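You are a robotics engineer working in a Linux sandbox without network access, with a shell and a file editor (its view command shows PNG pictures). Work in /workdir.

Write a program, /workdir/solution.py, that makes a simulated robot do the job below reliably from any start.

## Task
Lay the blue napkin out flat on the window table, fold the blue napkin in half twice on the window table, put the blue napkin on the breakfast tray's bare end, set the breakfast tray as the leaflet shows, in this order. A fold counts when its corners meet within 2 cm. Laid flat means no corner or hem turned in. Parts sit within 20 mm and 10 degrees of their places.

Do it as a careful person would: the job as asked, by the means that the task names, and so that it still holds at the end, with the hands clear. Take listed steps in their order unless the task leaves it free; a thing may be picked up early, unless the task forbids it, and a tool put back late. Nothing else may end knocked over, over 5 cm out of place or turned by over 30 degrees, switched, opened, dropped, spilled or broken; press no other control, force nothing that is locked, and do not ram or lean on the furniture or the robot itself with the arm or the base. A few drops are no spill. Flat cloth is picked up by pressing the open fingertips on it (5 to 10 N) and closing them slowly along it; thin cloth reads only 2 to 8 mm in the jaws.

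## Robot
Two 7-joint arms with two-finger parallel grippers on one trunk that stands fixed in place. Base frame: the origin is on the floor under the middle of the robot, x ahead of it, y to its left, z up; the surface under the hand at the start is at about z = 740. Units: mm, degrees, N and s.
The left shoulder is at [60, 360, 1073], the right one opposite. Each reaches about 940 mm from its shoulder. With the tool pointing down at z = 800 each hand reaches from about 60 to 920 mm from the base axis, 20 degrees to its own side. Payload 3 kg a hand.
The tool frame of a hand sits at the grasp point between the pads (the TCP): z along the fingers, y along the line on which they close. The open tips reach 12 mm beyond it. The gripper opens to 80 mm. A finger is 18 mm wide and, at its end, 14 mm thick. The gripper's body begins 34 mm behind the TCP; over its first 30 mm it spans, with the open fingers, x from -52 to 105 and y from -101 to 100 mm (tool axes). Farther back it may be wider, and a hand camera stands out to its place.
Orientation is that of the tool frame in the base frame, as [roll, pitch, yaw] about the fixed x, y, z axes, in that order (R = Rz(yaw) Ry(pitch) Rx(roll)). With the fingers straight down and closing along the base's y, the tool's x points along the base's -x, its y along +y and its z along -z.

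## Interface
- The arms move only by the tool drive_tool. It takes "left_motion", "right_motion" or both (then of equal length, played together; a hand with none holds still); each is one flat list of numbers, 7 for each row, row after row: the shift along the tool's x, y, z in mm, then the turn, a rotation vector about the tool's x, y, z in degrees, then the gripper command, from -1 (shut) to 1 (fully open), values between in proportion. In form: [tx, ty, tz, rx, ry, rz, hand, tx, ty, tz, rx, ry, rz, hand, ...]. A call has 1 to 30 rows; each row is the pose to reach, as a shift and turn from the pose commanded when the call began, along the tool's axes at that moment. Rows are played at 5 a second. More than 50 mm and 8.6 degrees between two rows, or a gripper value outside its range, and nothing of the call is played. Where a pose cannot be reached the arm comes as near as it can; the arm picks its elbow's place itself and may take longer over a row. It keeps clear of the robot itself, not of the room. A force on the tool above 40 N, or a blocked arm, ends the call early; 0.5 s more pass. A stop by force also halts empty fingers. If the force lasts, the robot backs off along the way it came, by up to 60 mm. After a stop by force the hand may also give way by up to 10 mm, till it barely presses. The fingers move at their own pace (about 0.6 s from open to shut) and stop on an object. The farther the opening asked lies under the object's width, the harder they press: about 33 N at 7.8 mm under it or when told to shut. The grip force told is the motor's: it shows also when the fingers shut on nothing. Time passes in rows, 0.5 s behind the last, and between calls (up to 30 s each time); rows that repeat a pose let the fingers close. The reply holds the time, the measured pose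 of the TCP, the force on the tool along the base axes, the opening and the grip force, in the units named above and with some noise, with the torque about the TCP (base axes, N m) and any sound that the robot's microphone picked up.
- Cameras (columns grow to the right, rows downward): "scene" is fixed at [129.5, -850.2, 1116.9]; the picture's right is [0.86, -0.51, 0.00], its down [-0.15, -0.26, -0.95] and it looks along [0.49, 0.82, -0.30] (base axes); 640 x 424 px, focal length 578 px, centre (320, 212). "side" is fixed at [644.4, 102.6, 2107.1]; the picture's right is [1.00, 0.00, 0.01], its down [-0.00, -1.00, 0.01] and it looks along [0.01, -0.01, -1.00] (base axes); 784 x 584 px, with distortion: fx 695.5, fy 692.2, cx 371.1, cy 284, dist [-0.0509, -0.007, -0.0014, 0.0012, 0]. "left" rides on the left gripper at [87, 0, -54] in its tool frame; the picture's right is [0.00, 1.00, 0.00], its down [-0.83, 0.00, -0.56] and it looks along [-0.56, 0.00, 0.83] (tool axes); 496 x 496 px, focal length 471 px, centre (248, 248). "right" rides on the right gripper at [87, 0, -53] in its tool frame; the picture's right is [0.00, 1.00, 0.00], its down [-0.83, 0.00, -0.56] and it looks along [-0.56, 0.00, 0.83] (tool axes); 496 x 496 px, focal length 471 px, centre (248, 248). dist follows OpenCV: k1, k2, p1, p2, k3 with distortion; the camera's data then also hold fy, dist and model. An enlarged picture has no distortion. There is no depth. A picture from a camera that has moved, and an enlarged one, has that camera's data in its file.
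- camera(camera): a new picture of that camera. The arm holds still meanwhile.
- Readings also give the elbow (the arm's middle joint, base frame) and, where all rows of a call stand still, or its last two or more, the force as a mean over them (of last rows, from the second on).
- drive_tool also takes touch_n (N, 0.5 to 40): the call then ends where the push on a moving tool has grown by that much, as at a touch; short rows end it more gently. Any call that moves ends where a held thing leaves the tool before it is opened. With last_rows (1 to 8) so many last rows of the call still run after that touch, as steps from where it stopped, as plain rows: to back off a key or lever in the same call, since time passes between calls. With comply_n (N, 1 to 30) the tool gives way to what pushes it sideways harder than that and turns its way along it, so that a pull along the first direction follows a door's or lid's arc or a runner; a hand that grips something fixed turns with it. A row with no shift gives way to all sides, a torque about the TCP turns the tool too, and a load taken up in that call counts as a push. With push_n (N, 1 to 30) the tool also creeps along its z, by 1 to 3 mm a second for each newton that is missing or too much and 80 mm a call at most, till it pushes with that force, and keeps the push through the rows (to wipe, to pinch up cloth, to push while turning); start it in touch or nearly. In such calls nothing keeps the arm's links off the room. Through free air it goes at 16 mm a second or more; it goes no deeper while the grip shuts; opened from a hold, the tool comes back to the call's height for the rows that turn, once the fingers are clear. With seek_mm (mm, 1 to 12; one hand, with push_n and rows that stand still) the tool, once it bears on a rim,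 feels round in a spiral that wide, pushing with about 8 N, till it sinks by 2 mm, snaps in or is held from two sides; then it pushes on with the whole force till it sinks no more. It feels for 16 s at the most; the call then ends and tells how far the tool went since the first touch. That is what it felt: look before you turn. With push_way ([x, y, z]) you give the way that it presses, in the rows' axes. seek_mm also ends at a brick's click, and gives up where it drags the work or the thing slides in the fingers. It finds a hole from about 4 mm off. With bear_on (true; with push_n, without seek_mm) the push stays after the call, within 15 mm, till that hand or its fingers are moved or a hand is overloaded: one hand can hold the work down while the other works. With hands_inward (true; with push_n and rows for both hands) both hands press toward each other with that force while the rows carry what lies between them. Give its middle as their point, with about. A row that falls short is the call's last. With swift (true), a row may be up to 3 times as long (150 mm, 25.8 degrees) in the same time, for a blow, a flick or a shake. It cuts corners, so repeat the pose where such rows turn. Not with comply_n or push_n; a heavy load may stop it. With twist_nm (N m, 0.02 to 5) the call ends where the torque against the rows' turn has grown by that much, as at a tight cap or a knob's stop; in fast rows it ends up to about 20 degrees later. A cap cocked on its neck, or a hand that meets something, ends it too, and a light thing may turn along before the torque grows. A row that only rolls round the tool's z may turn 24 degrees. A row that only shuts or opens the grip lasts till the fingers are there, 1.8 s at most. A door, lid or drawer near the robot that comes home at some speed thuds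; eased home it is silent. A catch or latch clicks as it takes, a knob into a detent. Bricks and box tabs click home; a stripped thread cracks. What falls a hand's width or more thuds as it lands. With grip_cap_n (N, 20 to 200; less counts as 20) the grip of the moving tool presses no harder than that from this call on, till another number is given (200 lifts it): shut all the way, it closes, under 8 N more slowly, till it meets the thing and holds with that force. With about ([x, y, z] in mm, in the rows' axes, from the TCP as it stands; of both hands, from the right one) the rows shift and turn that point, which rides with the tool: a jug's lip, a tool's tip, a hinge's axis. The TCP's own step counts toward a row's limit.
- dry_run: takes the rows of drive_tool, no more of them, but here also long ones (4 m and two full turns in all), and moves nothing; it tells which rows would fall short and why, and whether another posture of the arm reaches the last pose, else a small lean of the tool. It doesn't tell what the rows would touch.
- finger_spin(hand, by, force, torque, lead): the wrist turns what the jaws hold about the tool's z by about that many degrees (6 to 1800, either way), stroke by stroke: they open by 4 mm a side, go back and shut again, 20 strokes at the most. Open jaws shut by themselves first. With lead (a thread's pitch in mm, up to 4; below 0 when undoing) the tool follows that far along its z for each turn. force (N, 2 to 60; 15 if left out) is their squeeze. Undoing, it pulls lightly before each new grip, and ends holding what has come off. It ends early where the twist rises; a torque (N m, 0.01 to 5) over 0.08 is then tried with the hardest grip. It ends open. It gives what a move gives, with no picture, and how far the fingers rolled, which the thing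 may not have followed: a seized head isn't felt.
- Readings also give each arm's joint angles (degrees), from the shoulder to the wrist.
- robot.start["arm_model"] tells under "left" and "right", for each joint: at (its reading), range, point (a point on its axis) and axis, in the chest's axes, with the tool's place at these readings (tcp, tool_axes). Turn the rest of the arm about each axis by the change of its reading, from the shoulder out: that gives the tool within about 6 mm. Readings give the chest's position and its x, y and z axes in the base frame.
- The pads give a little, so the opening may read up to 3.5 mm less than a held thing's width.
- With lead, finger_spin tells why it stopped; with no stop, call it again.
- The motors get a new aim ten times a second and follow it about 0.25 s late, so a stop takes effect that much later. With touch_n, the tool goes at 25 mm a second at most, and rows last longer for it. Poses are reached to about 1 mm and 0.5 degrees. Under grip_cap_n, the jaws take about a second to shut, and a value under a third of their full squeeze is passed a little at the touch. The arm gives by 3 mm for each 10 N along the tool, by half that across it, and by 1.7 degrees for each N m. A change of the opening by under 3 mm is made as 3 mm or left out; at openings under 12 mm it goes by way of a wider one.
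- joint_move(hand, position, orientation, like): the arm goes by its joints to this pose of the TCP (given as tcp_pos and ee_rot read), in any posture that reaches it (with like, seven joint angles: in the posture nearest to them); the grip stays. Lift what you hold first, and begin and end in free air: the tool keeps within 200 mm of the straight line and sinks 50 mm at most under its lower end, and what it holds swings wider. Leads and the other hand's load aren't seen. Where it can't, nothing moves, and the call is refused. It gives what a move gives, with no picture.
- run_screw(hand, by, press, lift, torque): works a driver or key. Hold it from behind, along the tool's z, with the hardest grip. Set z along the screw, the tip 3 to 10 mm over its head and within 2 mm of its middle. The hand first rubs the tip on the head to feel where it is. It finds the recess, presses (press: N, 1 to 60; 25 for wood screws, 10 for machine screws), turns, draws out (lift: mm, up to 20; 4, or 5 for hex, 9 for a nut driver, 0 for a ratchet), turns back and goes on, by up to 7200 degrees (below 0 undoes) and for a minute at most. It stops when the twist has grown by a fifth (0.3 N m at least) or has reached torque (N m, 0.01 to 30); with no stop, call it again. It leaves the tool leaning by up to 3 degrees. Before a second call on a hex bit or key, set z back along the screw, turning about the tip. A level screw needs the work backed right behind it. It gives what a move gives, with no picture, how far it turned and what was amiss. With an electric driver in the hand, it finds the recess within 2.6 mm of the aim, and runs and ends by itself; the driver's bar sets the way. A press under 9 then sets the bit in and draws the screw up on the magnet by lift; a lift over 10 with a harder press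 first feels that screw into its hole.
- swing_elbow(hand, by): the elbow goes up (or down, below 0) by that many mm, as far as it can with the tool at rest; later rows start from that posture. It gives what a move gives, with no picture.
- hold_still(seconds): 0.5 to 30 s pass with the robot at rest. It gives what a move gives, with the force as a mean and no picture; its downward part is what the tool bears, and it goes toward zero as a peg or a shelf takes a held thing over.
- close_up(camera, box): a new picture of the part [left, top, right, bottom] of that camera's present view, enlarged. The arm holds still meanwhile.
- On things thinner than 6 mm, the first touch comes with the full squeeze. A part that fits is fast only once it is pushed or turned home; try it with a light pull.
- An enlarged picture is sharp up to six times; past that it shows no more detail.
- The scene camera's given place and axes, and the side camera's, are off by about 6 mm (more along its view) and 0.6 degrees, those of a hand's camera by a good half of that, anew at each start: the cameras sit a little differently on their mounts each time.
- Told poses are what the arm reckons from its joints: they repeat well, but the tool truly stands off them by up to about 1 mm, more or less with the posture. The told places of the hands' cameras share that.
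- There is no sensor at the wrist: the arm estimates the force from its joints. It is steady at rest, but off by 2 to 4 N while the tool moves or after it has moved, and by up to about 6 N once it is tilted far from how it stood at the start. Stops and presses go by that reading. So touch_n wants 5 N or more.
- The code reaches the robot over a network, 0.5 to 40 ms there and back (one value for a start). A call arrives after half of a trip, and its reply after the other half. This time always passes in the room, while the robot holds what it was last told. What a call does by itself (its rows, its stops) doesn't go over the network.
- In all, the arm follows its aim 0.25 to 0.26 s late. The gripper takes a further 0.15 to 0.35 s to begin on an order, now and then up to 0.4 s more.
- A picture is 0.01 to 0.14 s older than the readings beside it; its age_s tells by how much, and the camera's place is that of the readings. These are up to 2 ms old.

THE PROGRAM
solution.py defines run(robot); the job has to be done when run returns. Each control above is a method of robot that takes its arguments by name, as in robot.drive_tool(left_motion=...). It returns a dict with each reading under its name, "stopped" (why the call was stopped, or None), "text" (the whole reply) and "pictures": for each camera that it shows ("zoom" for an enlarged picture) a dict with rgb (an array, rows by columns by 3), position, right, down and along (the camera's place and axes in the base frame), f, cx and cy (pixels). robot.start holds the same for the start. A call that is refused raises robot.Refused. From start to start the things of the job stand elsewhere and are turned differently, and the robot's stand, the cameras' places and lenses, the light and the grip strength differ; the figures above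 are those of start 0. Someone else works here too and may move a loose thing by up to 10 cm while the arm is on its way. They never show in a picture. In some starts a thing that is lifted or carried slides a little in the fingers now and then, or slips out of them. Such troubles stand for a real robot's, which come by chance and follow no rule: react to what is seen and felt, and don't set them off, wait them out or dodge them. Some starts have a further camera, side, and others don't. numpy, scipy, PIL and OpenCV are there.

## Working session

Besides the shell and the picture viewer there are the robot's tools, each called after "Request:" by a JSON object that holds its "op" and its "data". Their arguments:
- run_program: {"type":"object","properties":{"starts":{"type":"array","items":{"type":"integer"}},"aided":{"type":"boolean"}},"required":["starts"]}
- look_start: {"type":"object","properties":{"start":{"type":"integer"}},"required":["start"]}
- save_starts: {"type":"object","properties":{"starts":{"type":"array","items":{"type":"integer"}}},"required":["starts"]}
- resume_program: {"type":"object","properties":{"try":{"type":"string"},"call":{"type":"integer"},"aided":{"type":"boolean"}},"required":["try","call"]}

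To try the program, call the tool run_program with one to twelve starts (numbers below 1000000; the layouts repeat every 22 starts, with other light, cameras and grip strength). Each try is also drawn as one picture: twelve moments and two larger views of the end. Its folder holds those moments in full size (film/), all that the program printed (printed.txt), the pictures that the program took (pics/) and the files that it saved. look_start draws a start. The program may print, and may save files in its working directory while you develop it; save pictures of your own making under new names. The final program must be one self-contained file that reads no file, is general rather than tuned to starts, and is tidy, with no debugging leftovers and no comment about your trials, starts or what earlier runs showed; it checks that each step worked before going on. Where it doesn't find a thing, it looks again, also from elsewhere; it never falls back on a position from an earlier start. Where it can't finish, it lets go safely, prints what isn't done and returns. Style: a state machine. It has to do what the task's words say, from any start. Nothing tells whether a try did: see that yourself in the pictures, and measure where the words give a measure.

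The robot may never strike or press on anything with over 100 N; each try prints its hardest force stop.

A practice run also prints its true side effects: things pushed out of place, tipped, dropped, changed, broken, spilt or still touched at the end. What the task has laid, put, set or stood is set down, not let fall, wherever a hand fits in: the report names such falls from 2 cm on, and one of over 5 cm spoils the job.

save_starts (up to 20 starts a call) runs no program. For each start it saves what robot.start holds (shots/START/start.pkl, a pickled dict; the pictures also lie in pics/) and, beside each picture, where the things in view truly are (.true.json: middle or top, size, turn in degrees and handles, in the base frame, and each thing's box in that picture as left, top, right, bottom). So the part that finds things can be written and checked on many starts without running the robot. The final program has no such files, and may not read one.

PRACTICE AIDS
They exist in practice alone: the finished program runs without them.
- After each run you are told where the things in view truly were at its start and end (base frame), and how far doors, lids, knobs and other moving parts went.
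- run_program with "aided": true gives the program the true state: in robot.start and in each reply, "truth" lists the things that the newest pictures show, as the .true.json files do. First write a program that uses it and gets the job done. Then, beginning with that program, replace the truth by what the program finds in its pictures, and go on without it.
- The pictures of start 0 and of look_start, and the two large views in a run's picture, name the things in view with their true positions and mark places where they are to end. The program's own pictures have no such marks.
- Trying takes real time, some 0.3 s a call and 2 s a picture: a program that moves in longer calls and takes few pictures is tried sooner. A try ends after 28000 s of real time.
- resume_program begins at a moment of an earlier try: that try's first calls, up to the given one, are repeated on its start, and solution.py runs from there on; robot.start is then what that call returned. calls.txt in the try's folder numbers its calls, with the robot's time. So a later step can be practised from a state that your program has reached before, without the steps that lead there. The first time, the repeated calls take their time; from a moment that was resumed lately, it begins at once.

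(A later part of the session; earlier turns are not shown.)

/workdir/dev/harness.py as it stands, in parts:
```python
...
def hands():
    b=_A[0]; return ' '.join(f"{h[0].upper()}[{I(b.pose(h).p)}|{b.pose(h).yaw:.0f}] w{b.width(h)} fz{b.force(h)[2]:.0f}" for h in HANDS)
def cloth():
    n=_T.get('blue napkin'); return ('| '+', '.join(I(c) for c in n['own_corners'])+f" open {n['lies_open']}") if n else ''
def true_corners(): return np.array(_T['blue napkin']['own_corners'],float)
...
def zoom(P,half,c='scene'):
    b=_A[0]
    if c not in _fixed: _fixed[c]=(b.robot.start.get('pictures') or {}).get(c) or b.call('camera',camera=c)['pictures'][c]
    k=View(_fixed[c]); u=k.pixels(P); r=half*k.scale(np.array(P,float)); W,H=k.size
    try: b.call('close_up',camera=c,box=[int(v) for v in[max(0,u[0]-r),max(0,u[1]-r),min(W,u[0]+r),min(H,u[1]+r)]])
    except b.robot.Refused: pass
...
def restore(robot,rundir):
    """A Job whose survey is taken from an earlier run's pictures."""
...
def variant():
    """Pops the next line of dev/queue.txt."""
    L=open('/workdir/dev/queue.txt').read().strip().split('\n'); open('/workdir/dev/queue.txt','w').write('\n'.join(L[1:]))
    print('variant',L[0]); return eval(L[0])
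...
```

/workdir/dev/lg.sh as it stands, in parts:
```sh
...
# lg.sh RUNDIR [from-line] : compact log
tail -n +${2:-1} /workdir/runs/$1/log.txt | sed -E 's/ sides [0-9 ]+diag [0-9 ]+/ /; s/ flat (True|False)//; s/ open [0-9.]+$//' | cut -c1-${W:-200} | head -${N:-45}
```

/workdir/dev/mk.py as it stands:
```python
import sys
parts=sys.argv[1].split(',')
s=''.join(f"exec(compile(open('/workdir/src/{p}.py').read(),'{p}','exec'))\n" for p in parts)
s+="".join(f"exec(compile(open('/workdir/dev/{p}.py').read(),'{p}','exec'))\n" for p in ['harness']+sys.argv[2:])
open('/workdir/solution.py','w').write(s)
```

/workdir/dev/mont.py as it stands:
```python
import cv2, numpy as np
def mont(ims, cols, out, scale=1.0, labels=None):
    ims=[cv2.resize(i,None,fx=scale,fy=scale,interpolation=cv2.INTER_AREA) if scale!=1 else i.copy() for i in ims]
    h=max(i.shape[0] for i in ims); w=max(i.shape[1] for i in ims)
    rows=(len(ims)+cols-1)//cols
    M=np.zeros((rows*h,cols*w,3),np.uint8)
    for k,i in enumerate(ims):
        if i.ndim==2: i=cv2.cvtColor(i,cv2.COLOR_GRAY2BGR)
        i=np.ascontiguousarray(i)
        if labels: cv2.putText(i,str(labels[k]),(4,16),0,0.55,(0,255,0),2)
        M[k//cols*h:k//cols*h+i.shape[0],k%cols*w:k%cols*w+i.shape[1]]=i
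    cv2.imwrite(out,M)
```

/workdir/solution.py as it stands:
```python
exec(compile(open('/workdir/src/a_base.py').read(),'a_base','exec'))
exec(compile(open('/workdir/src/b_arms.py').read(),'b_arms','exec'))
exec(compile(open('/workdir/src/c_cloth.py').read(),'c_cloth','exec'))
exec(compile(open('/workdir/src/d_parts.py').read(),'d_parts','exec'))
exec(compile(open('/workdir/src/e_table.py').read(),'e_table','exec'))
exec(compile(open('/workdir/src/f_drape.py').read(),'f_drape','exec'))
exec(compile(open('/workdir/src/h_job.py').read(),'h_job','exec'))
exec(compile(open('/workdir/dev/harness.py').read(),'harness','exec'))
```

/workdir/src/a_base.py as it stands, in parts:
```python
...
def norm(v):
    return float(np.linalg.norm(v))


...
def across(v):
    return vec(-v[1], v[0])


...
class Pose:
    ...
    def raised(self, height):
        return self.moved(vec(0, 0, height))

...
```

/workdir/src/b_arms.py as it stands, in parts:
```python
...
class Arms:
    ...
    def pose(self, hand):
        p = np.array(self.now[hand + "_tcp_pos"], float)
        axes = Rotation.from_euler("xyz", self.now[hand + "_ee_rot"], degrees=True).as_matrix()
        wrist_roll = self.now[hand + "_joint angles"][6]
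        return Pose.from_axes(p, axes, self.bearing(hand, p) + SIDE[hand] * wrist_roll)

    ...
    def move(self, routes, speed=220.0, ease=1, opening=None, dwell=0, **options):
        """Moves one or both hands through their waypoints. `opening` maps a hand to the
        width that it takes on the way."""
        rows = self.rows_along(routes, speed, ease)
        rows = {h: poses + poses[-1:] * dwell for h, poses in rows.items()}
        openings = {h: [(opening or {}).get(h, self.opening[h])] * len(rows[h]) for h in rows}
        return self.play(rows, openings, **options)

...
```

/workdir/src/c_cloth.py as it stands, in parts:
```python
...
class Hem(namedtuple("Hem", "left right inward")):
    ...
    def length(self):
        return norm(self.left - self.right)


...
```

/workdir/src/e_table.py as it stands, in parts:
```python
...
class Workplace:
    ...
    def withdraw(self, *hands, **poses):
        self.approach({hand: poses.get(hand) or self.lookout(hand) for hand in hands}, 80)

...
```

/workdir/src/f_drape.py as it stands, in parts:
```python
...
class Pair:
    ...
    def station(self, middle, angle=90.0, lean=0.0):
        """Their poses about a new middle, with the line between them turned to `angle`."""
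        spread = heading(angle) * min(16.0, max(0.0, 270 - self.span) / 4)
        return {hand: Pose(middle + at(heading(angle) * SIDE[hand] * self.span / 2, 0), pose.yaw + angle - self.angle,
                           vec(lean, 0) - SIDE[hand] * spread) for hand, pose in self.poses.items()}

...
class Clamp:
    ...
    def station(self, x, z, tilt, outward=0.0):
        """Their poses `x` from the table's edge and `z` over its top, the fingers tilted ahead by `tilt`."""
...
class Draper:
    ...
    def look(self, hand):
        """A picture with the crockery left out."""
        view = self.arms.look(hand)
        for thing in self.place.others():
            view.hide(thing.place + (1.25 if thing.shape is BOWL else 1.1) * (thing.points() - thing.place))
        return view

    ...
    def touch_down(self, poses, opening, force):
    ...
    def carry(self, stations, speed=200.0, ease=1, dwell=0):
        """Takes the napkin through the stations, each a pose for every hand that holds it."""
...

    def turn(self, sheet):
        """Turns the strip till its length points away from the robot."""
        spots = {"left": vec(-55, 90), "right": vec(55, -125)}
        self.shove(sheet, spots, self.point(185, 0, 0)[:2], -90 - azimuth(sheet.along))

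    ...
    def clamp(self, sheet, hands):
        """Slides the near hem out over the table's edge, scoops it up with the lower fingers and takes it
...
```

```bash
cd /workdir && python dev/sum.py 045 | cut -c1-900
```

```text
0 |#12 11s L.17 d283/97/108 |#28 45s L.3 d387/92/163 side163 open.62 taut250 toward.9 |#64 119s L.82 slid.96 |#71 131s L.96[4,6,-1,33] stroke |#80 148s L.98[3,5,1,-2]FLAT |#104 199s F1g3,8(164x332/169x337) |#112 217s F1g4,8(333x164/337x169) SB:a hand has not come down on |#117 226s F1g4,8(332x164/338x169) SB:a hand has not come down on |#122 236s F1g4,8(333x164/339x169) |#147 290s F2g13(169x163/172x173) |#154 309s F2g13(162x164/166x169) |#172 348s FTg16(163x173/168x178)
1 |#12 11s L.21 d355/73/226 side196 open.52 SB:no pl |#39 64s L.5 246,21 d374/73/143 side143 open.28 taut248 toward.76 |#76 139s L.74 slid.88 |#84 153s L.89[7,-3,-6,28] 325,-178 257,-3 taut219 toward.77 |#98 181s L.75 slid.89 |#105 195s L.89[10,-4,-12,42] slid.89 |#112 208s L.89[6,-6,-6,31] 326,179 203,-2 taut169 toward.68 |#126 236s L.67 slid.81 |#133 250s L.81 slid.82 |#140 264s L.82
2 |#12 11s L.2 d312/92/178 |#29 47s L.31 d394/90/161 side161 open.62 miss taut246 toward.89 |#73 135s L.81 slid.99 |#80 148s L.99[5,1,3,3]FLAT |#105 202s F1g2,4(162x332/170x339) |#112 222s F1g2,5(334x162/340x168) |#137 277s F2g13(168x165/172x170) |#144 296s F2g14(161x163/163x170) |#162 334s FTg9(163x165/168x172) |#169 346s FTg9(162x169/167x173)
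3 |#12 12s L.21 d364/84/95 d376/80/94 d378/72/190 side190 open.24 taut303 toward.38 |#54 111s L.41 d314/53/207 |#70 140s L.27 d317/55/131 |#86 169s L.32 d326/72/109 |#102 200s L.3 d331/87/106 |#118 229s L.35 d358/66/169 d377/96/160 side160 open.57 taut263 toward.85 |#160 318s L.8 slid.92 |#167 332s L.92[34,5,-6,32] slid.91 |#174 344s L.91[32,5,-3,31] stroke |#183 361s L.94[0,10,-5,32] stroke |#192 378s L.96[-1,10,-5,3]
4 |#12 12s L.2 d310/94/139 |#28 42s L.27 miss SB:the pinch has missed |#35 53s L.27 miss SB:the pinch has missed |#42 63s L.27 miss SB:the pinch has missed |#49 74s L.27 miss SB:the pinch has missed |#56 84s L.27 miss SB:the pinch has missed |#63 94s L.27 miss SB:the pinch has missed |#70 105s L.27 miss SB:the pinch has missed |#77 116s L.27 miss SB:the pinch has missed |#84 126s L.27 miss SB:the pinch has missed |#91 137s L.27 miss SB:the pinch has missed |#98 148s L.27 miss SB:the pinch has missed |#105 159s L.27 miss SB:the pinch has missed |#112 170s L.27 miss SB:the pinch has missed |#119 180s L.27 miss SB:the pinch has missed |#126 190s L.27 miss SB:the pinch has missed |#133 201s L.27 miss SB:the pinch has missed |#140 212s L.27 miss SB:the pinch has missed |#147 222s L.27 miss SB:the pinch has missed |#154 233s L.27 miss SB:the pinch has missed |#161 243s L.27 miss SB:the pinch h
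5 |#12 11s L.2 d307/93/155 |#28 45s L.33 d385/94/213 side213 open.6 taut231 toward.69 |#66 128s L.65 slid.78 |#73 142s L.78 269,-1 240,-179 taut246 toward.8 |#88 172s L.77 slid.97 |#97 194s L.97[6,4,0,7]FLAT |#122 249s F1g8,10(164x329/169x338) |#129 266s F1g8,10(332x160/342x164) |#154 320s F2g11(161x158/166x161) |#161 339s F2g12(156x157/159x160) |#179 378s FTg10(169x159/174x161) |#186 388s FTg10(170x159/174x161)
6 |#12 12s L.2 d399/93/315 side255 open.85 miss taut268 toward.9 |#55 97s L.83 slid.98 |#62 110s L.99[4,6,3,4]FLAT |#87 164s F1g5,9(163x329/169x337) |#94 182s F1g5,9(331x159/340x164) |#119 238s F2g16(162x158/167x167) |#126 256s F2g15(153x153/161x163) |#144 295s FTg16(170x166/176x169) |#151 305s FTg17(169x164/175x168)
7 |#12 11s L.21 d402/93/191 side191 open.67 miss taut274 toward.88 |#56 102s L.81 slid.97 |#63 114s L.97[2,4,4,0]FLAT |#88 171s F1g6,9(166x331/173x338) |#95 189s F1g7,9(331x161/340x168) |#120 246s F2g26(166x158/171x170) |#127 265s F2g25(155x155/162x166) |#145 304s FTg27(171x171/176x173) |#152 314s FTg26(171x170/175x173)
8 |#12 11s L.2 d380/66/312 d375/47/222 d297/89/110 |#39 69s L.27 d290/90/86 |#55 99s L.29 d384/95/192 side192 open.55 taut263 toward.86 |#92 174s L.81 slid.96 |#99 186s L.96[-1,6,4,1]FLAT |#124 242s F1g3,6(159x331/165x338) |#131 260s F1g3,6(331x157/339x161) |#156 317s F2g9(163x157/166x160) |#163 336s F2g9(157x157/159x159) |#181 374s FTg182(201x141/232x206)
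9 |#12 12s L.2 d308/94/167 |#28 46s L.33 d387/96/188 side158 open.64 taut253 toward.91 |#64 120s L.83 slid.99 |#71 132s L.99[6,2,2,4]FLAT |#95 184s F1g9,21(168x331/172x342) |#102 202s F1g10,20(331x165/343x169) SB:it found no way there; nothing mov |#110 216s F1g9,19(310x166/319x170) d274/62/143 |#126 245s L.23 d374/54/104 d381/81/107 d387/87/106 side106 open.39 SB:no pl |#164 329s L.38
10 |#12 11s L.2 d336/58/109 |#28 41s L.3 d360/92/177 side117 open.37 SB:no pl |#55 99s L.4 d320/94/163 |#71 130s L.34 d375/94/182 side182 open.65 SB: has slipped out |#104 196s L.56 278,35 taut247 toward.85 |#118 226s L.79 slid.97 |#125 244s L.97[12,3,7,5] slid.96 |#132 257s L.97[5,-1,13,0] d369/101/184 side184 open.2 taut253 toward.72 |#171 337s L.65 slid.96 |#178 356s L.97[-1,4,3,5]FLAT |#203 410s F1g5,7(162x329/168x333) |#210 427s F1g5,7(328x159/332x164) |#235 483s F2g9(163x155/165x160) |#242 502s F2g8(155x155/159x158) |#260 541s FTg7(168x156/173x158) |#267 551s FTg7(169x157/172x158)
11 |#12 11s L.21 d365/81/221 side131 open.35 SB:no pl |#39 70s L.39 d247/78/148 |#55 101s L.24 d310/77/139 |#71 131s L.28 d363/82/134 d340/62/109 d372/67/145 |#98 191s L.29 d361/67/103 d353/92/109 d367/89/193 side193 open.55 SB:no pl |#137 282s L.55
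```

```bash
cd /workdir && for s in 0 2 5 6 7 8 9 10; do echo "== $s"; grep -E "FLAT|flat True|LOOK [12]|corner |over |back |clamped" runs/045_start$s/log.txt | sed -E 's/ sides [0-9 ]+diag [0-9 ]+/ /; s/ open [0-9.]+$//; s/size.*(c [0-9]+ -?[0-9]+ a-?[0-9]+).*\|/\1 |/; s/ fz-?[0-9]+//g; s/\|-?[0-9]+\]/]/g; s/ expected.*//; s/^#[0-9]+ [0-9]+s //' | awk '/^clamped/{n++} n<=2' | cut -c1-150 | grep -v "^over\|^clamped"; done
```

```text
== 0
LOOK 0 c 701 122 a-0 | 535 -43 741, 534 291 741, 867 279 748, 865 -37 741
corner left 542 295 tip 545 294
corner right 538 -28 tip 538 -28
back L[548 282 762] w1.8 R[545 -14 763] w1.8 | 547 -28 761, 540 297 768, 538 301 741, 536 -30 741
LOOK 1 c 620 133 a-0 | 541 -33 742, 536 297 742, 536 300 741, 534 -30 741
LOOK 1 c 714 118 a2 | 540 190 742, 872 209 745, 872 211 741, 543 197 741
LOOK 1 c 714 118 a2 | 540 190 742, 872 209 745, 872 211 741, 543 197 741
LOOK 1 c 715 119 a2 | 540 190 742, 872 209 745, 872 211 741, 543 197 741
corner left 549 167 tip 552 161
corner right 540 10 tip 541 13
back L[554 155 762] w2.2 R[546 21 762] w2.2 | 546 167 769, 550 165 740, 548 166 741, 548 172 767
LOOK 2 c 623 80 a-6 | 542 173 743, 549 165 741, 547 166 742, 543 176 742
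LOOK 2 c 661 76 a-1 | 740 -7 743, 734 0 741, 735 -1 742, 740 -11 742
== 2
LOOK 0 c 702 -44 a-0 | 537 -205 741, 537 122 741, 872 121 741, 869 -205 741
corner left 547 128 tip 549 129
corner right 542 -201 tip 543 -200
back L[554 111 762] w1.8 R[549 -185 762] w1.8 | 547 -198 764, 549 125 767, 544 131 741, 544 -204 741
LOOK 1 c 628 -38 a0 | 542 -202 742, 545 128 742, 542 130 741, 542 -204 741
LOOK 1 c 711 -29 a6 | 533 39 742, 864 73 742, 865 78 741, 531 38 741
corner left 545 90 tip 547 89
corner right 537 -81 tip 539 -71
back L[552 71 762] w2.1 R[543 -61 762] w2.1 | 547 90 768, 546 88 741, 546 92 741, 544 89 770
LOOK 2 c 619 1 a-3 | 535 91 742, 544 88 741, 544 92 742, 531 90 741
LOOK 2 c 662 -4 a0 | 743 -85 742, 734 -83 741, 733 -86 742, 747 -84 741
== 5
LOOK 0 c 704 111 a-1 | 873 272 742, 546 273 746, 537 -48 741, 870 -55 741
corner left 539 269 tip 539 268
corner right 545 -56 tip 545 -56
back L[545 253 762] w1.7 R[553 -41 762] w1.7 | 535 273 741, 547 269 760, 552 -55 763, 542 -61 744
LOOK 1 c 622 107 a1 | 533 273 742, 540 266 743, 547 -59 743, 540 -62 743
LOOK 1 c 711 117 a1 | 878 200 742, 871 193 743, 545 185 743, 541 192 743
corner left 547 136 tip 549 136
corner right 537 -19 tip 538 -17
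back L[554 124 763] w2.3 R[544 -7 762] w2.3 | 544 143 741, 543 138 740, 551 131 766, 548 137 768
LOOK 2 c 617 57 a-4 | 543 143 741, 541 138 741, 543 133 745, 538 139 745
LOOK 2 c 663 61 a-2 | 733 -28 741, 734 -24 741, 731 -17 745, 738 -23 746
== 6
LOOK 0 c 704 52 a0 | 869 220 741, 536 213 741, 541 -112 753, 873 -105 741
corner left 544 218 tip 545 218
corner right 548 -113 tip 549 -111
back L[550 201 762] w1.6 R[554 -96 763] w1.8 | 541 221 741, 548 212 764, 553 -112 765, 545 -115 744
LOOK 1 c 625 51 a0 | 539 221 741, 544 214 743, 545 -111 747, 543 -115 744
LOOK 1 c 713 66 a1 | 881 149 741, 874 143 743, 548 136 746, 544 137 744
corner left 553 93 tip 552 92
corner right 537 -61 tip 534 -61
back L[559 81 763] w2.3 R[543 -48 762] w2.3 | 546 96 741, 544 80 741, 555 88 767, 553 92 768
LOOK 2 c 620 10 a-3 | 543 96 741, 542 80 741, 548 90 747, 541 93 744
LOOK 2 c 663 8 a-5 | 735 -75 741, 736 -60 741, 730 -69 748, 737 -72 744
== 7
LOOK 0 c 702 39 a-1 | 871 201 741, 537 205 743, 535 -119 751, 864 -126 741
corner left 544 226 tip 545 226
corner right 545 -103 tip 547 -97
back L[551 209 762] w1.8 R[552 -86 760] w1.6 | 539 230 741, 550 226 763, 554 -102 760, 546 -105 748
LOOK 1 c 622 61 a0 | 537 230 741, 545 226 744, 545 -100 749, 547 -105 751
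LOOK 1 c 712 61 a1 | 879 146 741, 876 138 744, 550 135 749, 544 133 751
corner left 554 95 tip 552 96
corner right 541 -63 tip 538 -61
back L[561 82 762] w2.4 R[546 -48 763] w2.2 | 548 99 741, 542 75 741, 560 94 764, 553 97 768
LOOK 2 c 622 12 a-6 | 546 99 741, 540 75 741, 554 96 747, 544 95 751
LOOK 2 c 661 9 a-1 | 738 -68 741, 741 -45 741, 729 -66 747, 738 -64 751
== 8
LOOK 0 c 702 60 a0 | 872 217 743, 537 221 741, 537 -104 746, 867 -97 744
corner left 548 223 tip 549 221
corner right 546 -105 tip 549 -102
back L[555 206 762] w1.7 R[553 -90 762] w1.7 | 544 224 741, 548 219 768, 548 -107 765, 545 -105 741
LOOK 1 c 623 59 a0 | 542 223 741, 541 220 741, 543 -105 747, 544 -105 741
LOOK 1 c 710 60 a0 | 876 140 741, 873 140 742, 546 139 747, 546 137 741
corner left 540 77 tip 542 76
corner right 534 -87 tip 538 -85
back L[545 58 763] w2.4 R[541 -68 763] w2.4 | 537 80 745, 536 79 741, 543 75 765, 542 74 765
LOOK 2 c 611 -3 a-2 | 536 80 743, 535 79 742, 535 77 750, 532 75 742
LOOK 2 c 655 -5 a0 | 729 -86 743, 730 -84 742, 729 -83 750, 732 -81 742
== 9
LOOK 0 c 701 161 a0 | 538 -3 747, 536 323 741, 871 322 741, 862 3 752
corner left 539 327 tip 540 326
corner right 538 5 tip 540 1
back L[544 313 762] w1.7 R[545 19 764] w1.7 | 549 3 760, 541 324 764, 528 328 741, 539 -4 741
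LOOK 1 c 618 165 a1 | 550 -1 758, 536 325 742, 528 329 741, 538 -4 741
LOOK 1 c 711 162 a2 | 543 226 757, 872 240 742, 876 249 741, 540 237 741
LOOK 1 c 678 103 a0 | 498 175 743, 829 178 742, 833 186 741, 503 184 727
== 10
LOOK 0 c 700 135 a-0 | 875 297 741, 867 -24 745, 539 -28 741, 542 294 741
corner left 536 272 tip 536 272
corner right 535 -54 tip 539 -52
back L[542 253 762] w1.6 R[542 -36 763] w1.6 | 534 275 744, 538 -56 741, 541 -52 764, 539 269 764
LOOK 1 c 612 107 a0 | 532 275 743, 536 -56 741, 537 -56 746, 535 269 743
LOOK 1 c 704 108 a1 | 875 193 743, 543 183 741, 543 182 746, 869 190 743
corner left 538 139 tip 541 136
corner right 535 -23 tip 537 -22
back L[544 123 762] w2.1 R[541 -7 762] w2.3 | 540 142 741, 541 137 764, 542 136 764, 536 140 740
LOOK 2 c 609 59 a-1 | 539 142 741, 532 138 741, 534 137 746, 534 140 741
LOOK 2 c 649 56 a-1 | 722 -26 741, 728 -22 741, 726 -21 746, 727 -24 741
```

```bash
cd /workdir && grep -n "" runs/045_start8/log.txt | tail -9 | cut -c1-220; for s in 0 2 5 6 7 10; do grep clamped runs/045_start$s/log.txt | tail -1 | cut -c1-160; done; ls runs/045_start8/ | grep -v pkl | tr '\n' ' '; ls runs/045_start8/film; cat dev/crop.py dev/pk.py
```

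```text
48:#156 317s LOOK 2 size 163 157 span 166 160 sides 156 158 156 155 diag 222 221 cuts 2 1 2 4 dent 4 c 611 -3 a-2 flat False gaps 2 5 6 8 8 9 | 536 80 743, 535 79 742, 535 77 750, 532 75 742 open 0.26
49:#156 317s shove ['611 -3 755 -182 0 0']
50:#160 332s shoved L[653 -3 755|-0] w79.2 fz8 R[470 -268 1120|0] w79.9 fz-0 | 729 -86 743, 730 -85 742, 729 -83 750, 732 -81 742 open 0.26
51:#163 336s LOOK 2 size 157 157 span 159 159 sides 155 151 157 153 diag 218 218 cuts 3 2 1 2 dent 3 c 655 -5 a0 flat False gaps 2 4 6 8 8 9 | 729 -86 743, 730 -84 742, 729 -83 750, 732 -81 742 open 0.26
52:#163 336s shove ['630 -5 755 -90 0 0']
53:#167 345s shoved L[552 0 754|-90] w79.9 fz6 R[470 -268 1120|0] w79.9 fz-1 | 654 -80 743, 655 -78 742, 653 -77 750, 658 -75 742 open 0.24
54:#174 357s clamped L[507 0 742|-90] w11.2 fz1 R[470 -268 1120|0] w79.9 fz-2 | 655 -80 743, 656 -79 742, 654 -77 750, 658 -75 742 open 0.24
55:#177 368s shift laid L[738 375 773|-90] w9.9 fz1 R[470 -268 1120|0] w79.9 fz0 | 496 304 696, 578 306 748, 581 333 751, 490 456 696 open 0.32
56:#181 374s TRAY size 201 141 span 232 206 sides 204 217 93 242 diag 248 286 cuts -10 -13 15 -30 dent 32 c 621 374 a0 flat False gaps 28 97 106 152 163 182 | 496 304 696, 578 305 748, 581 333 752, 491 456 695 open 0.33
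#165 331s clamped L[508 62 742|-90] w2.9 fz5 R[470 -218 1120|-0] w79.9 fz1 | 668 -4 743, 669 5 741, 670 4 742, 670 -4 742 open 0.27
#155 317s clamped L[507 1 742|-90] w3.1 fz3 R[470 -372 1120|0] w80.1 fz2 | 658 -79 742, 657 -76 741, 657 -79 741, 663 -78 742 open 0.26
#172 361s clamped L[508 53 743|-89] w2.6 fz3 R[470 -216 1120|0] w79.9 fz1 | 657 -28 741, 659 -24 741, 653 -19 745, 661 -24 746 open 0.25
#137 278s clamped L[508 0 743|-90] w2.5 fz4 R[470 -270 1120|0] w79.6 fz0 | 658 -76 741, 658 -60 741, 651 -71 747, 660 -72 744 open 0.26
#138 286s clamped L[508 0 743|-90] w2.8 fz-1 R[470 -268 1120|-0] w80.0 fz1 | 654 -79 741, 658 -55 741, 645 -77 747, 655 -75 751 open 0.26
#253 524s clamped L[505 50 742|-90] w3.0 fz2 R[470 -218 1120|0] w79.6 fz0 | 651 -28 741, 657 -24 741, 654 -24 746, 656 -26 741 open 0.25
calls.txt film film.png log.txt o012.png o021.png o026.png o032.png o039.png o048.png o055.png o064.png o075.png o092.png o099.png o115.png o116.png o124.png o131.png o147.png o148.png o156.png o163.png o181.png pics printed.txt solution.py 00_0s.png
01_27s.png
02_49s.png
03_74s.png
04_92s.png
05_116s.png
06_138s.png
07_178s.png
08_215s.png
09_269s.png
10_315s.png
11_375s.png
# crop.py cols size half RUN/pNNN ... : orthographic crops around the napkin with true corners
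import sys,glob,pickle,cv2,os,numpy as np
sys.path.insert(0,'/workdir/dev')
from mont import mont
exec(open('/workdir/src/a_base.py').read())
cols,size,half=int(sys.argv[1]),int(sys.argv[2]),float(sys.argv[3]); ims=[];lab=[]
for a in sys.argv[4:]:
    r,p=a.split('/')
    for f in sorted(glob.glob(f'/workdir/runs/{r}/p{p}*.pkl')):
        d=pickle.load(open(f,'rb')); n=[t for t in d['truth'] if t['name']=='blue napkin'][0]
        v=View(d['pic']); c=np.array(n['centre'][:2]); C=np.array(n['own_corners'],float)
        t=TopView(v,c-half,c+half,C[:,2].min()+1,2*half/size); im=np.ascontiguousarray(t.sample(v.rgb)[::-1,::-1,::-1])
        for i,q in enumerate(C):
            u=size-1-(q[:2]-(c-half))/(2*half/size); cv2.circle(im,(int(u[1]),int(u[0])),3,[(0,0,255),(0,255,0),(0,255,255),(255,0,255)][i],1)
        ims.append(im[:size,:size]); lab.append(r.split('start')[1]+':'+os.path.basename(f)[1:4])
mont(ims,cols,'/workdir/view/a.png',1,lab); print(len(ims))
import sys,glob,pickle,cv2,os
sys.path.insert(0,'/workdir/dev')
from mont import mont
def load(f): return pickle.load(open(f,'rb'))
if __name__=='__main__':
    cols=int(sys.argv[1]); sc=float(sys.argv[2]); fs=[]
    for a in sys.argv[3:]:
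        r,p=a.split('/'); fs+=sorted(glob.glob(f'/workdir/runs/{r}/{p}'+('' if '.' in p else '*.pkl')))
    ims=[load(f)['pic']['rgb'][...,::-1] if f.endswith('pkl') else cv2.imread(f) for f in fs]
    H=int(496*sc); ims=[cv2.resize(i,(int(i.shape[1]*H/i.shape[0]),H),interpolation=cv2.INTER_AREA) for i in ims]
    ims=[i[:,max(0,(i.shape[1]-int(H*1.15))//2):][:,:int(H*1.15)] for i in ims] if len(set(i.shape[1] for i in ims))>1 else ims
    mont(ims,cols,'/workdir/view/a.png',1,[f.split('/')[-2].split('start')[1]+':'+os.path.basename(f)[:-4] for f in fs]); print(len(fs))
```

```bash
cd /workdir && echo 045 > dev/RUN && cat > dev/e12.py <<'EOF'
RUN=open('/workdir/dev/RUN').read().strip()
def run(robot):
    j=restore(robot,f'{RUN}_start{START}'); d=j.draper; a=j.arms
    sheet=look(d,'before'); clamp=d.clamp(sheet,HANDS); pics=variant()
    def note(t,P=None):
        print(t,[I(q) for q in true_corners()])
        if pics: zoom(true_corners().mean(0)*0+true_corners()[np.argsort(-np.linalg.norm(true_corners()-a.pose('left').p,axis=1))[:2]].mean(0)+(0,-60,30),130)
    d.carry([clamp.station(*stop) for stop in ((-10, 40, 75), (20, 150, 50, 7), (30, 220, 28, 7), (40, 345, 0))], ease=2); note('up')
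    for s in ((-55, 335), (-55, 170), (100, 130),(200,115),(250,105), (297, 97)):
        d.carry([clamp.station(*s,0)],170); note(s)
EOF
python dev/mk.py a_base,b_arms,c_cloth,d_parts,e_table,f_drape,h_job e12; echo 1 > dev/queue.txt; grep -n "^9[2-6] \|^9[2-6]\b" runs/045_start7/calls.txt | cut -c1-100
```

```text
92:92 183.5 s drive_tool
93:93 184.7 s drive_tool
94:94 189.1 s drive_tool
95:95 189.1 s camera
96:96 192.5 s drive_tool
```

Request:
{"op": "resume_program", "data": {"try": "045_start7", "call": 94, "aided": true}}

```text
start 7: the program ran to its end; ended at 233 s after 28 calls; force stops 0; side effects: napkin is still touched; picture: runs/046_start7/film.png
truly, at the start (base frame, mm): blue napkin middle [719.0, 51.0, 758.0], its own corners [[718.0, 83.0, 741.0], [783.0, 136.0, 746.0], [671.0, -26.0, 741.0], [620.0, -3.0, 748.0]], 21% lying open; window table top [925.0, 50.0, 740.0], turned -90.0 degrees; breakfast tray's bare end top [673.0, 375.0, 747.0], turned -90.0 degrees; coffee bowl middle [772.0, -230.0, 782.0], turned -83.0 degrees; egg cup middle [847.0, -376.0, 761.0], turned -125.0 degrees; butter pot middle [565.0, -222.0, 766.0], turned 66.0 degrees; boiled egg middle [772.0, -331.0, 779.0], turned -5.0 degrees; butter pot lid middle [631.0, -315.0, 767.0], turned -88.0 degrees; breakfast tray middle [745.0, 375.0, 750.0], turned -90.0 degrees; crockery board middle [707.0, -267.0, 751.0], turned -88.0 degrees
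truly, at the end (base frame, mm): blue napkin middle [702.0, 5.0, 761.0], its own corners [[548.0, 100.0, 741.0], [542.0, 76.0, 741.0], [821.0, 79.0, 837.0], [820.0, 82.0, 846.0]], 44% lying open; window table top [925.0, 50.0, 740.0], turned -90.0 degrees; breakfast tray's bare end top [673.0, 375.0, 747.0], turned -90.0 degrees; coffee bowl middle [772.0, -230.0, 782.0], turned -83.0 degrees; egg cup middle [847.0, -376.0, 761.0], turned -125.0 degrees; butter pot middle [565.0, -222.0, 766.0], turned 66.0 degrees; boiled egg middle [772.0, -331.0, 779.0], turned -5.0 degrees; butter pot lid middle [631.0, -315.0, 767.0], turned -88.0 degrees; breakfast leaflet middle [1068.0, 99.0, 873.0], turned -84.0 degrees; crockery board middle [707.0, -267.0, 751.0], turned -88.0 degrees; breakfast tray middle [745.0, 375.0, 750.0], turned -90.0 degrees; apricot jam jar middle [1106.0, -275.0, 782.0], turned -85.0 degrees; jam board middle [1150.0, -327.0, 746.0], turned -85.0 degrees; cherry jam jar middle [1115.0, -385.0, 782.0], turned -85.0 degrees
variant 1
up ['549 76 751', '564 55 746', '568 80 1081', '568 82 1090']
(-55, 335) ['412 83 750', '432 67 743', '469 79 1075', '469 82 1084']
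(-55, 170) ['448 82 581', '467 66 576', '469 80 911', '469 82 920']
(100, 130) ['513 85 585', '531 66 581', '623 80 870', '623 82 879']
(200, 115) ['506 94 667', '519 72 658', '725 79 855', '724 81 864']
(250, 105) ['504 100 730', '500 76 725', '774 80 846', '774 82 855']
(297, 97) ['548 100 741', '542 76 741', '822 79 837', '820 82 846']
```

```bash
cd /workdir && ls runs/046_start7/*.pkl | tail -8 && python dev/pk.py 4 0.75 '046_start7/p0*zoom.pkl'
```

```text
runs/046_start7/p015_scene.pkl
runs/046_start7/p016_zoom.pkl
runs/046_start7/p018_zoom.pkl
runs/046_start7/p020_zoom.pkl
runs/046_start7/p022_zoom.pkl
runs/046_start7/p024_zoom.pkl
runs/046_start7/p026_zoom.pkl
runs/046_start7/p028_zoom.pkl
7
```

View /workdir/view/a.png

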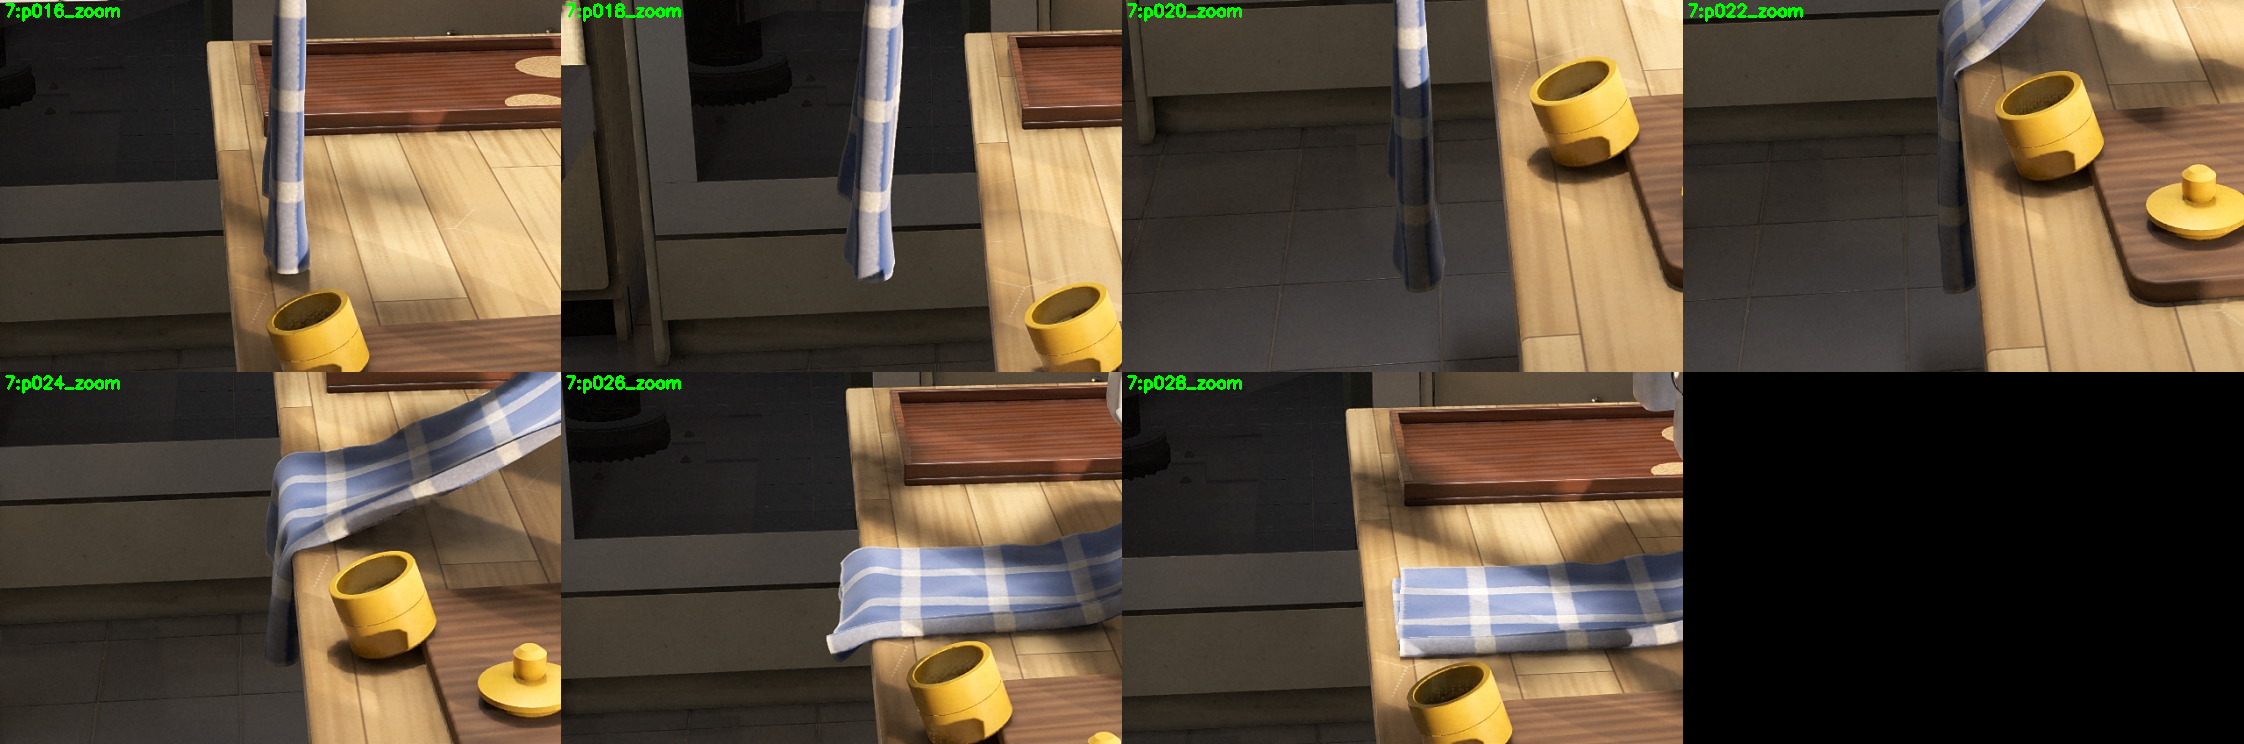

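```bash
cd /workdir && python - <<'EOF'
s=open('src/f_drape.py').read()
s=s.replace('''    def turn(self, sheet):''','''    def crease(self, sheet, force=20):
        """Presses the fold, which is the sheet's far side, with open fingertips along its length."""
        arms, (depth, length) = self.arms, sheet.size
        for inset in (55, 95):
            stances = [self.stances(hand, sheet.centre + vec(depth / 2 - 8, SIDE[hand] * (length / 2 - inset)) @ sheet.axes,
                                    across(sheet.along), 80) for hand in HANDS]
            for poses in ({"left": stances[0][0][1]}, {"right": stances[1][0][1]}):
                self.touch_down(poses, 80, force)
                log('creased', hands(), cloth()) #D
                arms.move({hand: [arms.pose(hand).raised(50)] for hand in poses})
                self.place.withdraw(*poses)

    def turn(self, sheet):''')
open('src/f_drape.py','w').write(s)
EOF
cat > dev/e12.py <<'EOF'
RUN=open('/workdir/dev/RUN').read().strip()
def run(robot):
    j=restore(robot,f'{RUN}_start{START}'); d=j.draper; a=j.arms; force,pics=variant()
    def note(t):
        print(t,[I(q) for q in true_corners()],_T['blue napkin']['size'])
        if pics: zoom(true_corners()[np.argsort(-np.linalg.norm(true_corners()-a.pose('left').p,axis=1))[:2]].mean(0)+(0,-60,30),130)
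    sheet=look(d,'before'); zoom(at(sheet.centre+(60,-80),745),110); print(_T['blue napkin'])
    if force: d.crease(sheet,force); sheet=look(d,'creased'); zoom(at(sheet.centre+(60,-80),745),110); print(_T['blue napkin'])
    d.turn(sheet); sheet=look(d,'turned')
    clamp=d.clamp(sheet,HANDS)
    d.carry([clamp.station(*stop) for stop in ((-10, 40, 75), (20, 150, 50, 7), (30, 220, 28, 7), (40, 345, 0))], ease=2); note('up')
    d.carry([clamp.station(x, z, 0) for x, z in ((-55, 335), (-55, 170), (100, 130), (297, 97))], 170); note('dragged')
EOF
echo "(20,1)" > dev/queue.txt
```

```text
(no output)
```

Request:
{"op": "resume_program", "data": {"try": "045_start7", "call": 87, "aided": true}}

```text
start 7: the program crashed; ended at 260 s after 46 calls; force stops 0; side effects: napkin is still touched; picture: runs/047_start7/film.png
truly, at the start (base frame, mm): blue napkin middle [719.0, 51.0, 758.0], its own corners [[718.0, 83.0, 741.0], [783.0, 136.0, 746.0], [671.0, -26.0, 741.0], [620.0, -3.0, 748.0]], 21% lying open; window table top [925.0, 50.0, 740.0], turned -90.0 degrees; breakfast tray's bare end top [673.0, 375.0, 747.0], turned -90.0 degrees; coffee bowl middle [772.0, -230.0, 782.0], turned -83.0 degrees; egg cup middle [847.0, -376.0, 761.0], turned -125.0 degrees; butter pot middle [565.0, -222.0, 766.0], turned 66.0 degrees; boiled egg middle [772.0, -331.0, 779.0], turned -5.0 degrees; butter pot lid middle [631.0, -315.0, 767.0], turned -88.0 degrees; breakfast tray middle [745.0, 375.0, 750.0], turned -90.0 degrees; crockery board middle [707.0, -267.0, 751.0], turned -88.0 degrees
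truly, at the end (base frame, mm): blue napkin middle [564.0, 0.0, 923.0], its own corners [[546.0, 81.0, 757.0], [555.0, 68.0, 754.0], [564.0, 78.0, 1088.0], [564.0, 80.0, 1095.0]], 4% lying open; window table top [925.0, 50.0, 740.0], turned -90.0 degrees; breakfast tray's bare end top [673.0, 375.0, 747.0], turned -90.0 degrees; coffee bowl middle [772.0, -230.0, 782.0], turned -83.0 degrees; egg cup middle [847.0, -376.0, 761.0], turned -125.0 degrees; butter pot middle [565.0, -222.0, 766.0], turned 66.0 degrees; boiled egg middle [772.0, -331.0, 779.0], turned -5.0 degrees; butter pot lid middle [631.0, -315.0, 767.0], turned -88.0 degrees; crockery board middle [707.0, -267.0, 751.0], turned -88.0 degrees
variant (20,1)
{'name': 'blue napkin', 'centre': [621.0, 62.0, 742.0], 'corners': [[704.0, 230.0, 741.0], [537.0, 230.0, 741.0], [547.0, -105.0, 751.0], [706.0, -104.0, 748.0]], 'top_z': 754.0, 'own_corners': [[537.0, 230.0, 741.0], [545.0, 226.0, 744.0], [545.0, -100.0, 749.0], [547.0, -105.0, 751.0]], 'lies_open': 0.51}
{'name': 'blue napkin', 'centre': [626.0, 62.0, 742.0], 'corners': [[709.0, 230.0, 741.0], [540.0, 227.0, 741.0], [551.0, -104.0, 750.0], [712.0, -105.0, 743.0]], 'top_z': 752.0, 'own_corners': [[540.0, 227.0, 741.0], [548.0, 224.0, 744.0], [549.0, -98.0, 749.0], [551.0, -104.0, 750.0]], 'lies_open': 0.52}
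Traceback (most recent call last):
  File "e12", line 11, in run
  File "e12", line 5, in note
KeyError: 'size'
```

```bash
cd /workdir && sed -i "s/,_T\['blue napkin'\]\['size'\])/,_T['blue napkin']['top_z'])/; s/; print(_T\['blue napkin'\])//" dev/e12.py && echo "(20,1)" > dev/queue.txt && grep creased runs/047_start7/log.txt | cut -c1-200
```

```text
#6 177s creased L[699 171 754|-0] w80.0 fz21 R[470 -268 1121|-0] w79.8 fz2 | 539 229 741, 547 225 744, 545 -98 749, 546 -104 751 open 0.5
#11 186s creased L[489 363 1101|-0] w80.0 fz1 R[700 -48 754|-0] w80.0 fz20 | 539 228 741, 547 225 744, 548 -98 749, 550 -104 751 open 0.51
#16 196s creased L[700 130 754|0] w80.0 fz19 R[469 -268 1120|-0] w79.8 fz1 | 541 227 741, 549 224 744, 548 -99 749, 549 -104 750 open 0.52
#21 206s creased L[490 364 1100|0] w80.0 fz-0 R[700 -9 753|-0] w80.0 fz20 | 540 227 741, 548 224 744, 550 -98 749, 551 -103 751 open 0.51
#25 212s creased size 164 330 span 168 335 sides 327 150 332 156 diag 362 364 cuts 7 2 4 3 dent 7 c 626 61 a-1 flat False gaps 6 9 322 325 328 331 | 540 227 741, 548 224 744, 549 -98 749, 551 -104 750
```

Request:
{"op": "resume_program", "data": {"try": "045_start7", "call": 87, "aided": true}}

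```text
start 7: the program ran to its end; ended at 267 s after 49 calls; force stops 0; side effects: napkin is still touched; picture: runs/048_start7/film.png
truly, at the start (base frame, mm): blue napkin middle [719.0, 51.0, 758.0], its own corners [[718.0, 83.0, 741.0], [783.0, 136.0, 746.0], [671.0, -26.0, 741.0], [620.0, -3.0, 748.0]], 21% lying open; window table top [925.0, 50.0, 740.0], turned -90.0 degrees; breakfast tray's bare end top [673.0, 375.0, 747.0], turned -90.0 degrees; coffee bowl middle [772.0, -230.0, 782.0], turned -83.0 degrees; egg cup middle [847.0, -376.0, 761.0], turned -125.0 degrees; butter pot middle [565.0, -222.0, 766.0], turned 66.0 degrees; boiled egg middle [772.0, -331.0, 779.0], turned -5.0 degrees; butter pot lid middle [631.0, -315.0, 767.0], turned -88.0 degrees; breakfast tray middle [745.0, 375.0, 750.0], turned -90.0 degrees; crockery board middle [707.0, -267.0, 751.0], turned -88.0 degrees
truly, at the end (base frame, mm): blue napkin middle [703.0, -1.0, 762.0], its own corners [[546.0, 85.0, 741.0], [546.0, 80.0, 741.0], [821.0, 74.0, 839.0], [820.0, 77.0, 846.0]], 43% lying open; window table top [925.0, 50.0, 740.0], turned -90.0 degrees; breakfast tray's bare end top [673.0, 375.0, 747.0], turned -90.0 degrees; coffee bowl middle [772.0, -230.0, 782.0], turned -83.0 degrees; egg cup middle [847.0, -376.0, 761.0], turned -125.0 degrees; butter pot middle [565.0, -222.0, 766.0], turned 66.0 degrees; boiled egg middle [772.0, -331.0, 779.0], turned -5.0 degrees; butter pot lid middle [631.0, -315.0, 767.0], turned -88.0 degrees; breakfast leaflet middle [1068.0, 99.0, 873.0], turned -84.0 degrees; crockery board middle [707.0, -267.0, 751.0], turned -88.0 degrees; breakfast tray middle [745.0, 375.0, 750.0], turned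 -90.0 degrees; apricot jam jar middle [1106.0, -275.0, 782.0], turned -85.0 degrees; jam board middle [1150.0, -327.0, 746.0], turned -85.0 degrees; cherry jam jar middle [1115.0, -385.0, 782.0], turned -85.0 degrees
variant (20,1)
up ['546 80 757', '556 66 754', '566 74 1088', '566 77 1095'] 1095.0
dragged ['546 85 741', '546 80 741', '821 74 840', '820 78 847'] 847.0
```

```bash
cd /workdir && python dev/pk.py 4 0.9 '048_start7/p0*zoom.pkl'
```

```text
4
```

View /workdir/view/a.png

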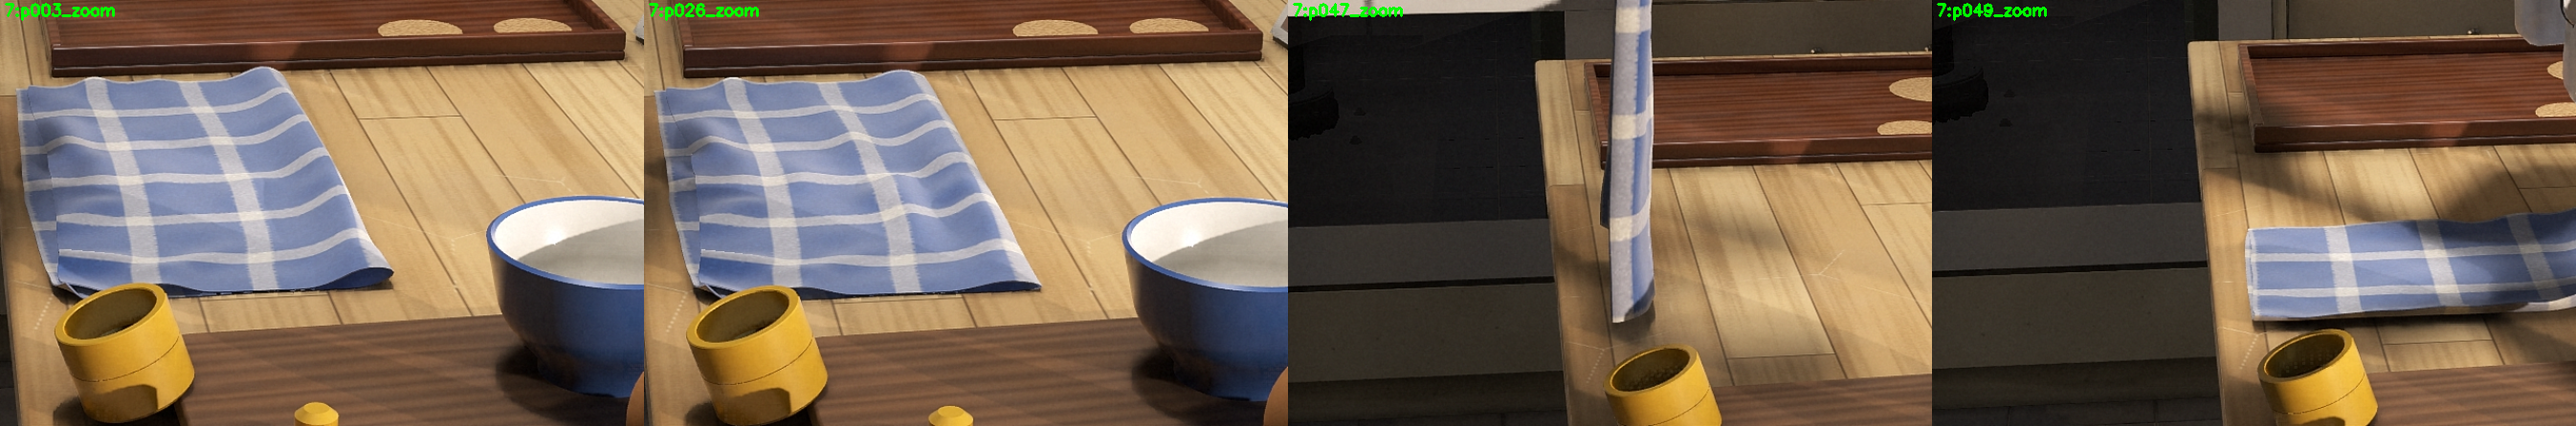

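```bash
cd /workdir && grep -n "" runs/045_start9/log.txt | sed -n '2p;27,31p' | cut -c1-220; sed -n '103,109p' runs/045_start9/calls.txt; echo; grep -n "" runs/045_start4/log.txt | sed -n '2,12p' | cut -c1-200; echo; grep -B1 -A1 "not come down" runs/045_start0/log.txt | cut -c1-200 | head -4; head -2 runs/045_start0/log.txt | cut -c1-250; python dev/pk.py 4 0.9 045_start4/p021 045_start4/p028 045_start4/p035 045_start4/o035.png
```

```text
2:#10 4s survey edge 526.0 mid 152 lane 159
27:#87 169s corner left 539 327 tip 540 326 expected 549 322
28:#88 169s corner right 538 5 tip 540 1 expected 549 -4
29:#89 172s back L[544 313 762|-82] w1.7 fz1 R[545 19 764|90] w1.7 fz-1 | 549 3 760, 541 324 764, 528 328 741, 539 -4 741 open 0.51
30:#95 184s LOOK 1 size 168 331 span 172 342 sides 329 162 340 163 diag 371 373 cuts 4 -2 0 1 dent 5 c 618 165 a1 flat False gaps 9 21 327 329 331 333 | 550 -1 758, 536 325 742, 528 329 741, 538 -4 741 open 0.5
31:#95 184s shove ['561 254 755 1 0 0', '675 41 755 121 0 0']
103 205.8 s drive_tool
104 206.9 s drive_tool
105 208.3 s drive_tool
106 210.4 s drive_tool
107 211.6 s drive_tool
108 213.1 s drive_tool
109 215.7 s drive_tool

2:#10 4s survey edge 526.0 mid 154 lane 164
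3:#12 12s LOOK 0 size 148 157 span 192 183 sides 170 130 145 129 diag 230 174 cuts -1 20 -11 23 dent 21 c 789 134 a24 flat False gaps 45 89 113 127 201 215 | 773 172 741, 819 248 751, 734 66 741, 690 
4:#12 12s hems [] stalls 0
5:#17 21s pinched 48.0 L[744 123 776|-41] w3.2 fz-1 R[470 -168 1120|-0] w79.9 fz0 | 776 180 741, 818 258 750, 736 72 741, 721 116 749 open 0.18
6:#21 31s drawn span 310 wedge 94 side 139 L[851 379 874|-40] w3.1 fz1 R[541 135 1100|-0] w79.9 fz2 | 703 234 748, 720 126 741, 811 371 771, 831 362 851 open 0.28
7:#28 42s LOOK 0 size 219 136 span 243 165 sides 125 207 149 186 diag 241 237 cuts 1 12 10 10 dent 14 c 798 233 a22 flat False gaps 93 106 109 119 122 174 | 712 235 745, 719 126 741, 790 285 743, 823 
8:#28 42s hems [] stalls 0
9:#33 50s pinched 48.0 L[745 184 775|-24] w0.0 fz-1 R[470 -166 1120|-0] w79.9 fz1 | 713 231 745, 720 125 741, 790 283 743, 825 184 742 open 0.27
10:#33 50s SETBACK the pinch has missed the napkin L[745 184 775|-24] w0.0 fz-1 R[470 -166 1120|-0] w79.9 fz1
11:#35 53s LOOK 0 size 221 136 span 244 165 sides 125 209 146 187 diag 241 238 cuts 2 13 11 11 dent 15 c 799 232 a22 flat False gaps 93 105 106 120 121 173 | 713 231 745, 720 125 741, 790 283 743, 825
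12:#35 53s hems [] stalls 0

#114 222s   NOTE ['right hand out of reach, approached as far as the arm can: row 1 (row 1: joint 1, 2 at its end (1 is at the shoulder); short by 13.0 mm and 0.0 degrees)']
#114 222s SETBACK a hand has not come down on the napkin L[798 178 794|-58] w0.0 fz-1 R[604 56 804|62] w0.0 fz2
#115 223s   NOTE ['right hand out of reach, approached as far as the arm can: row 5 (row 5: joint 1 at its end (1 is at the shoulder); short by 19.0 mm and 0.0 degrees)']
--
#10 4s crockery bowl[761 -183 814 t0 s0.75 err -0.8 1.1 1.5 T0] egg cup[782 -311 791 t0 s0.58 err 5.4 0.7 -2.9 T0] egg[712 -277 776 t0 s0.69 err 2.6 1.4 -0.0 T0] butter pot[587 -89 779 t0 s0.75 err 1.3 1.3 -1.0 T0] lid[638 -248 762 t0 s0.57 err 0.9 1
#10 4s survey edge 525.0 mid 102 lane 119
4
```

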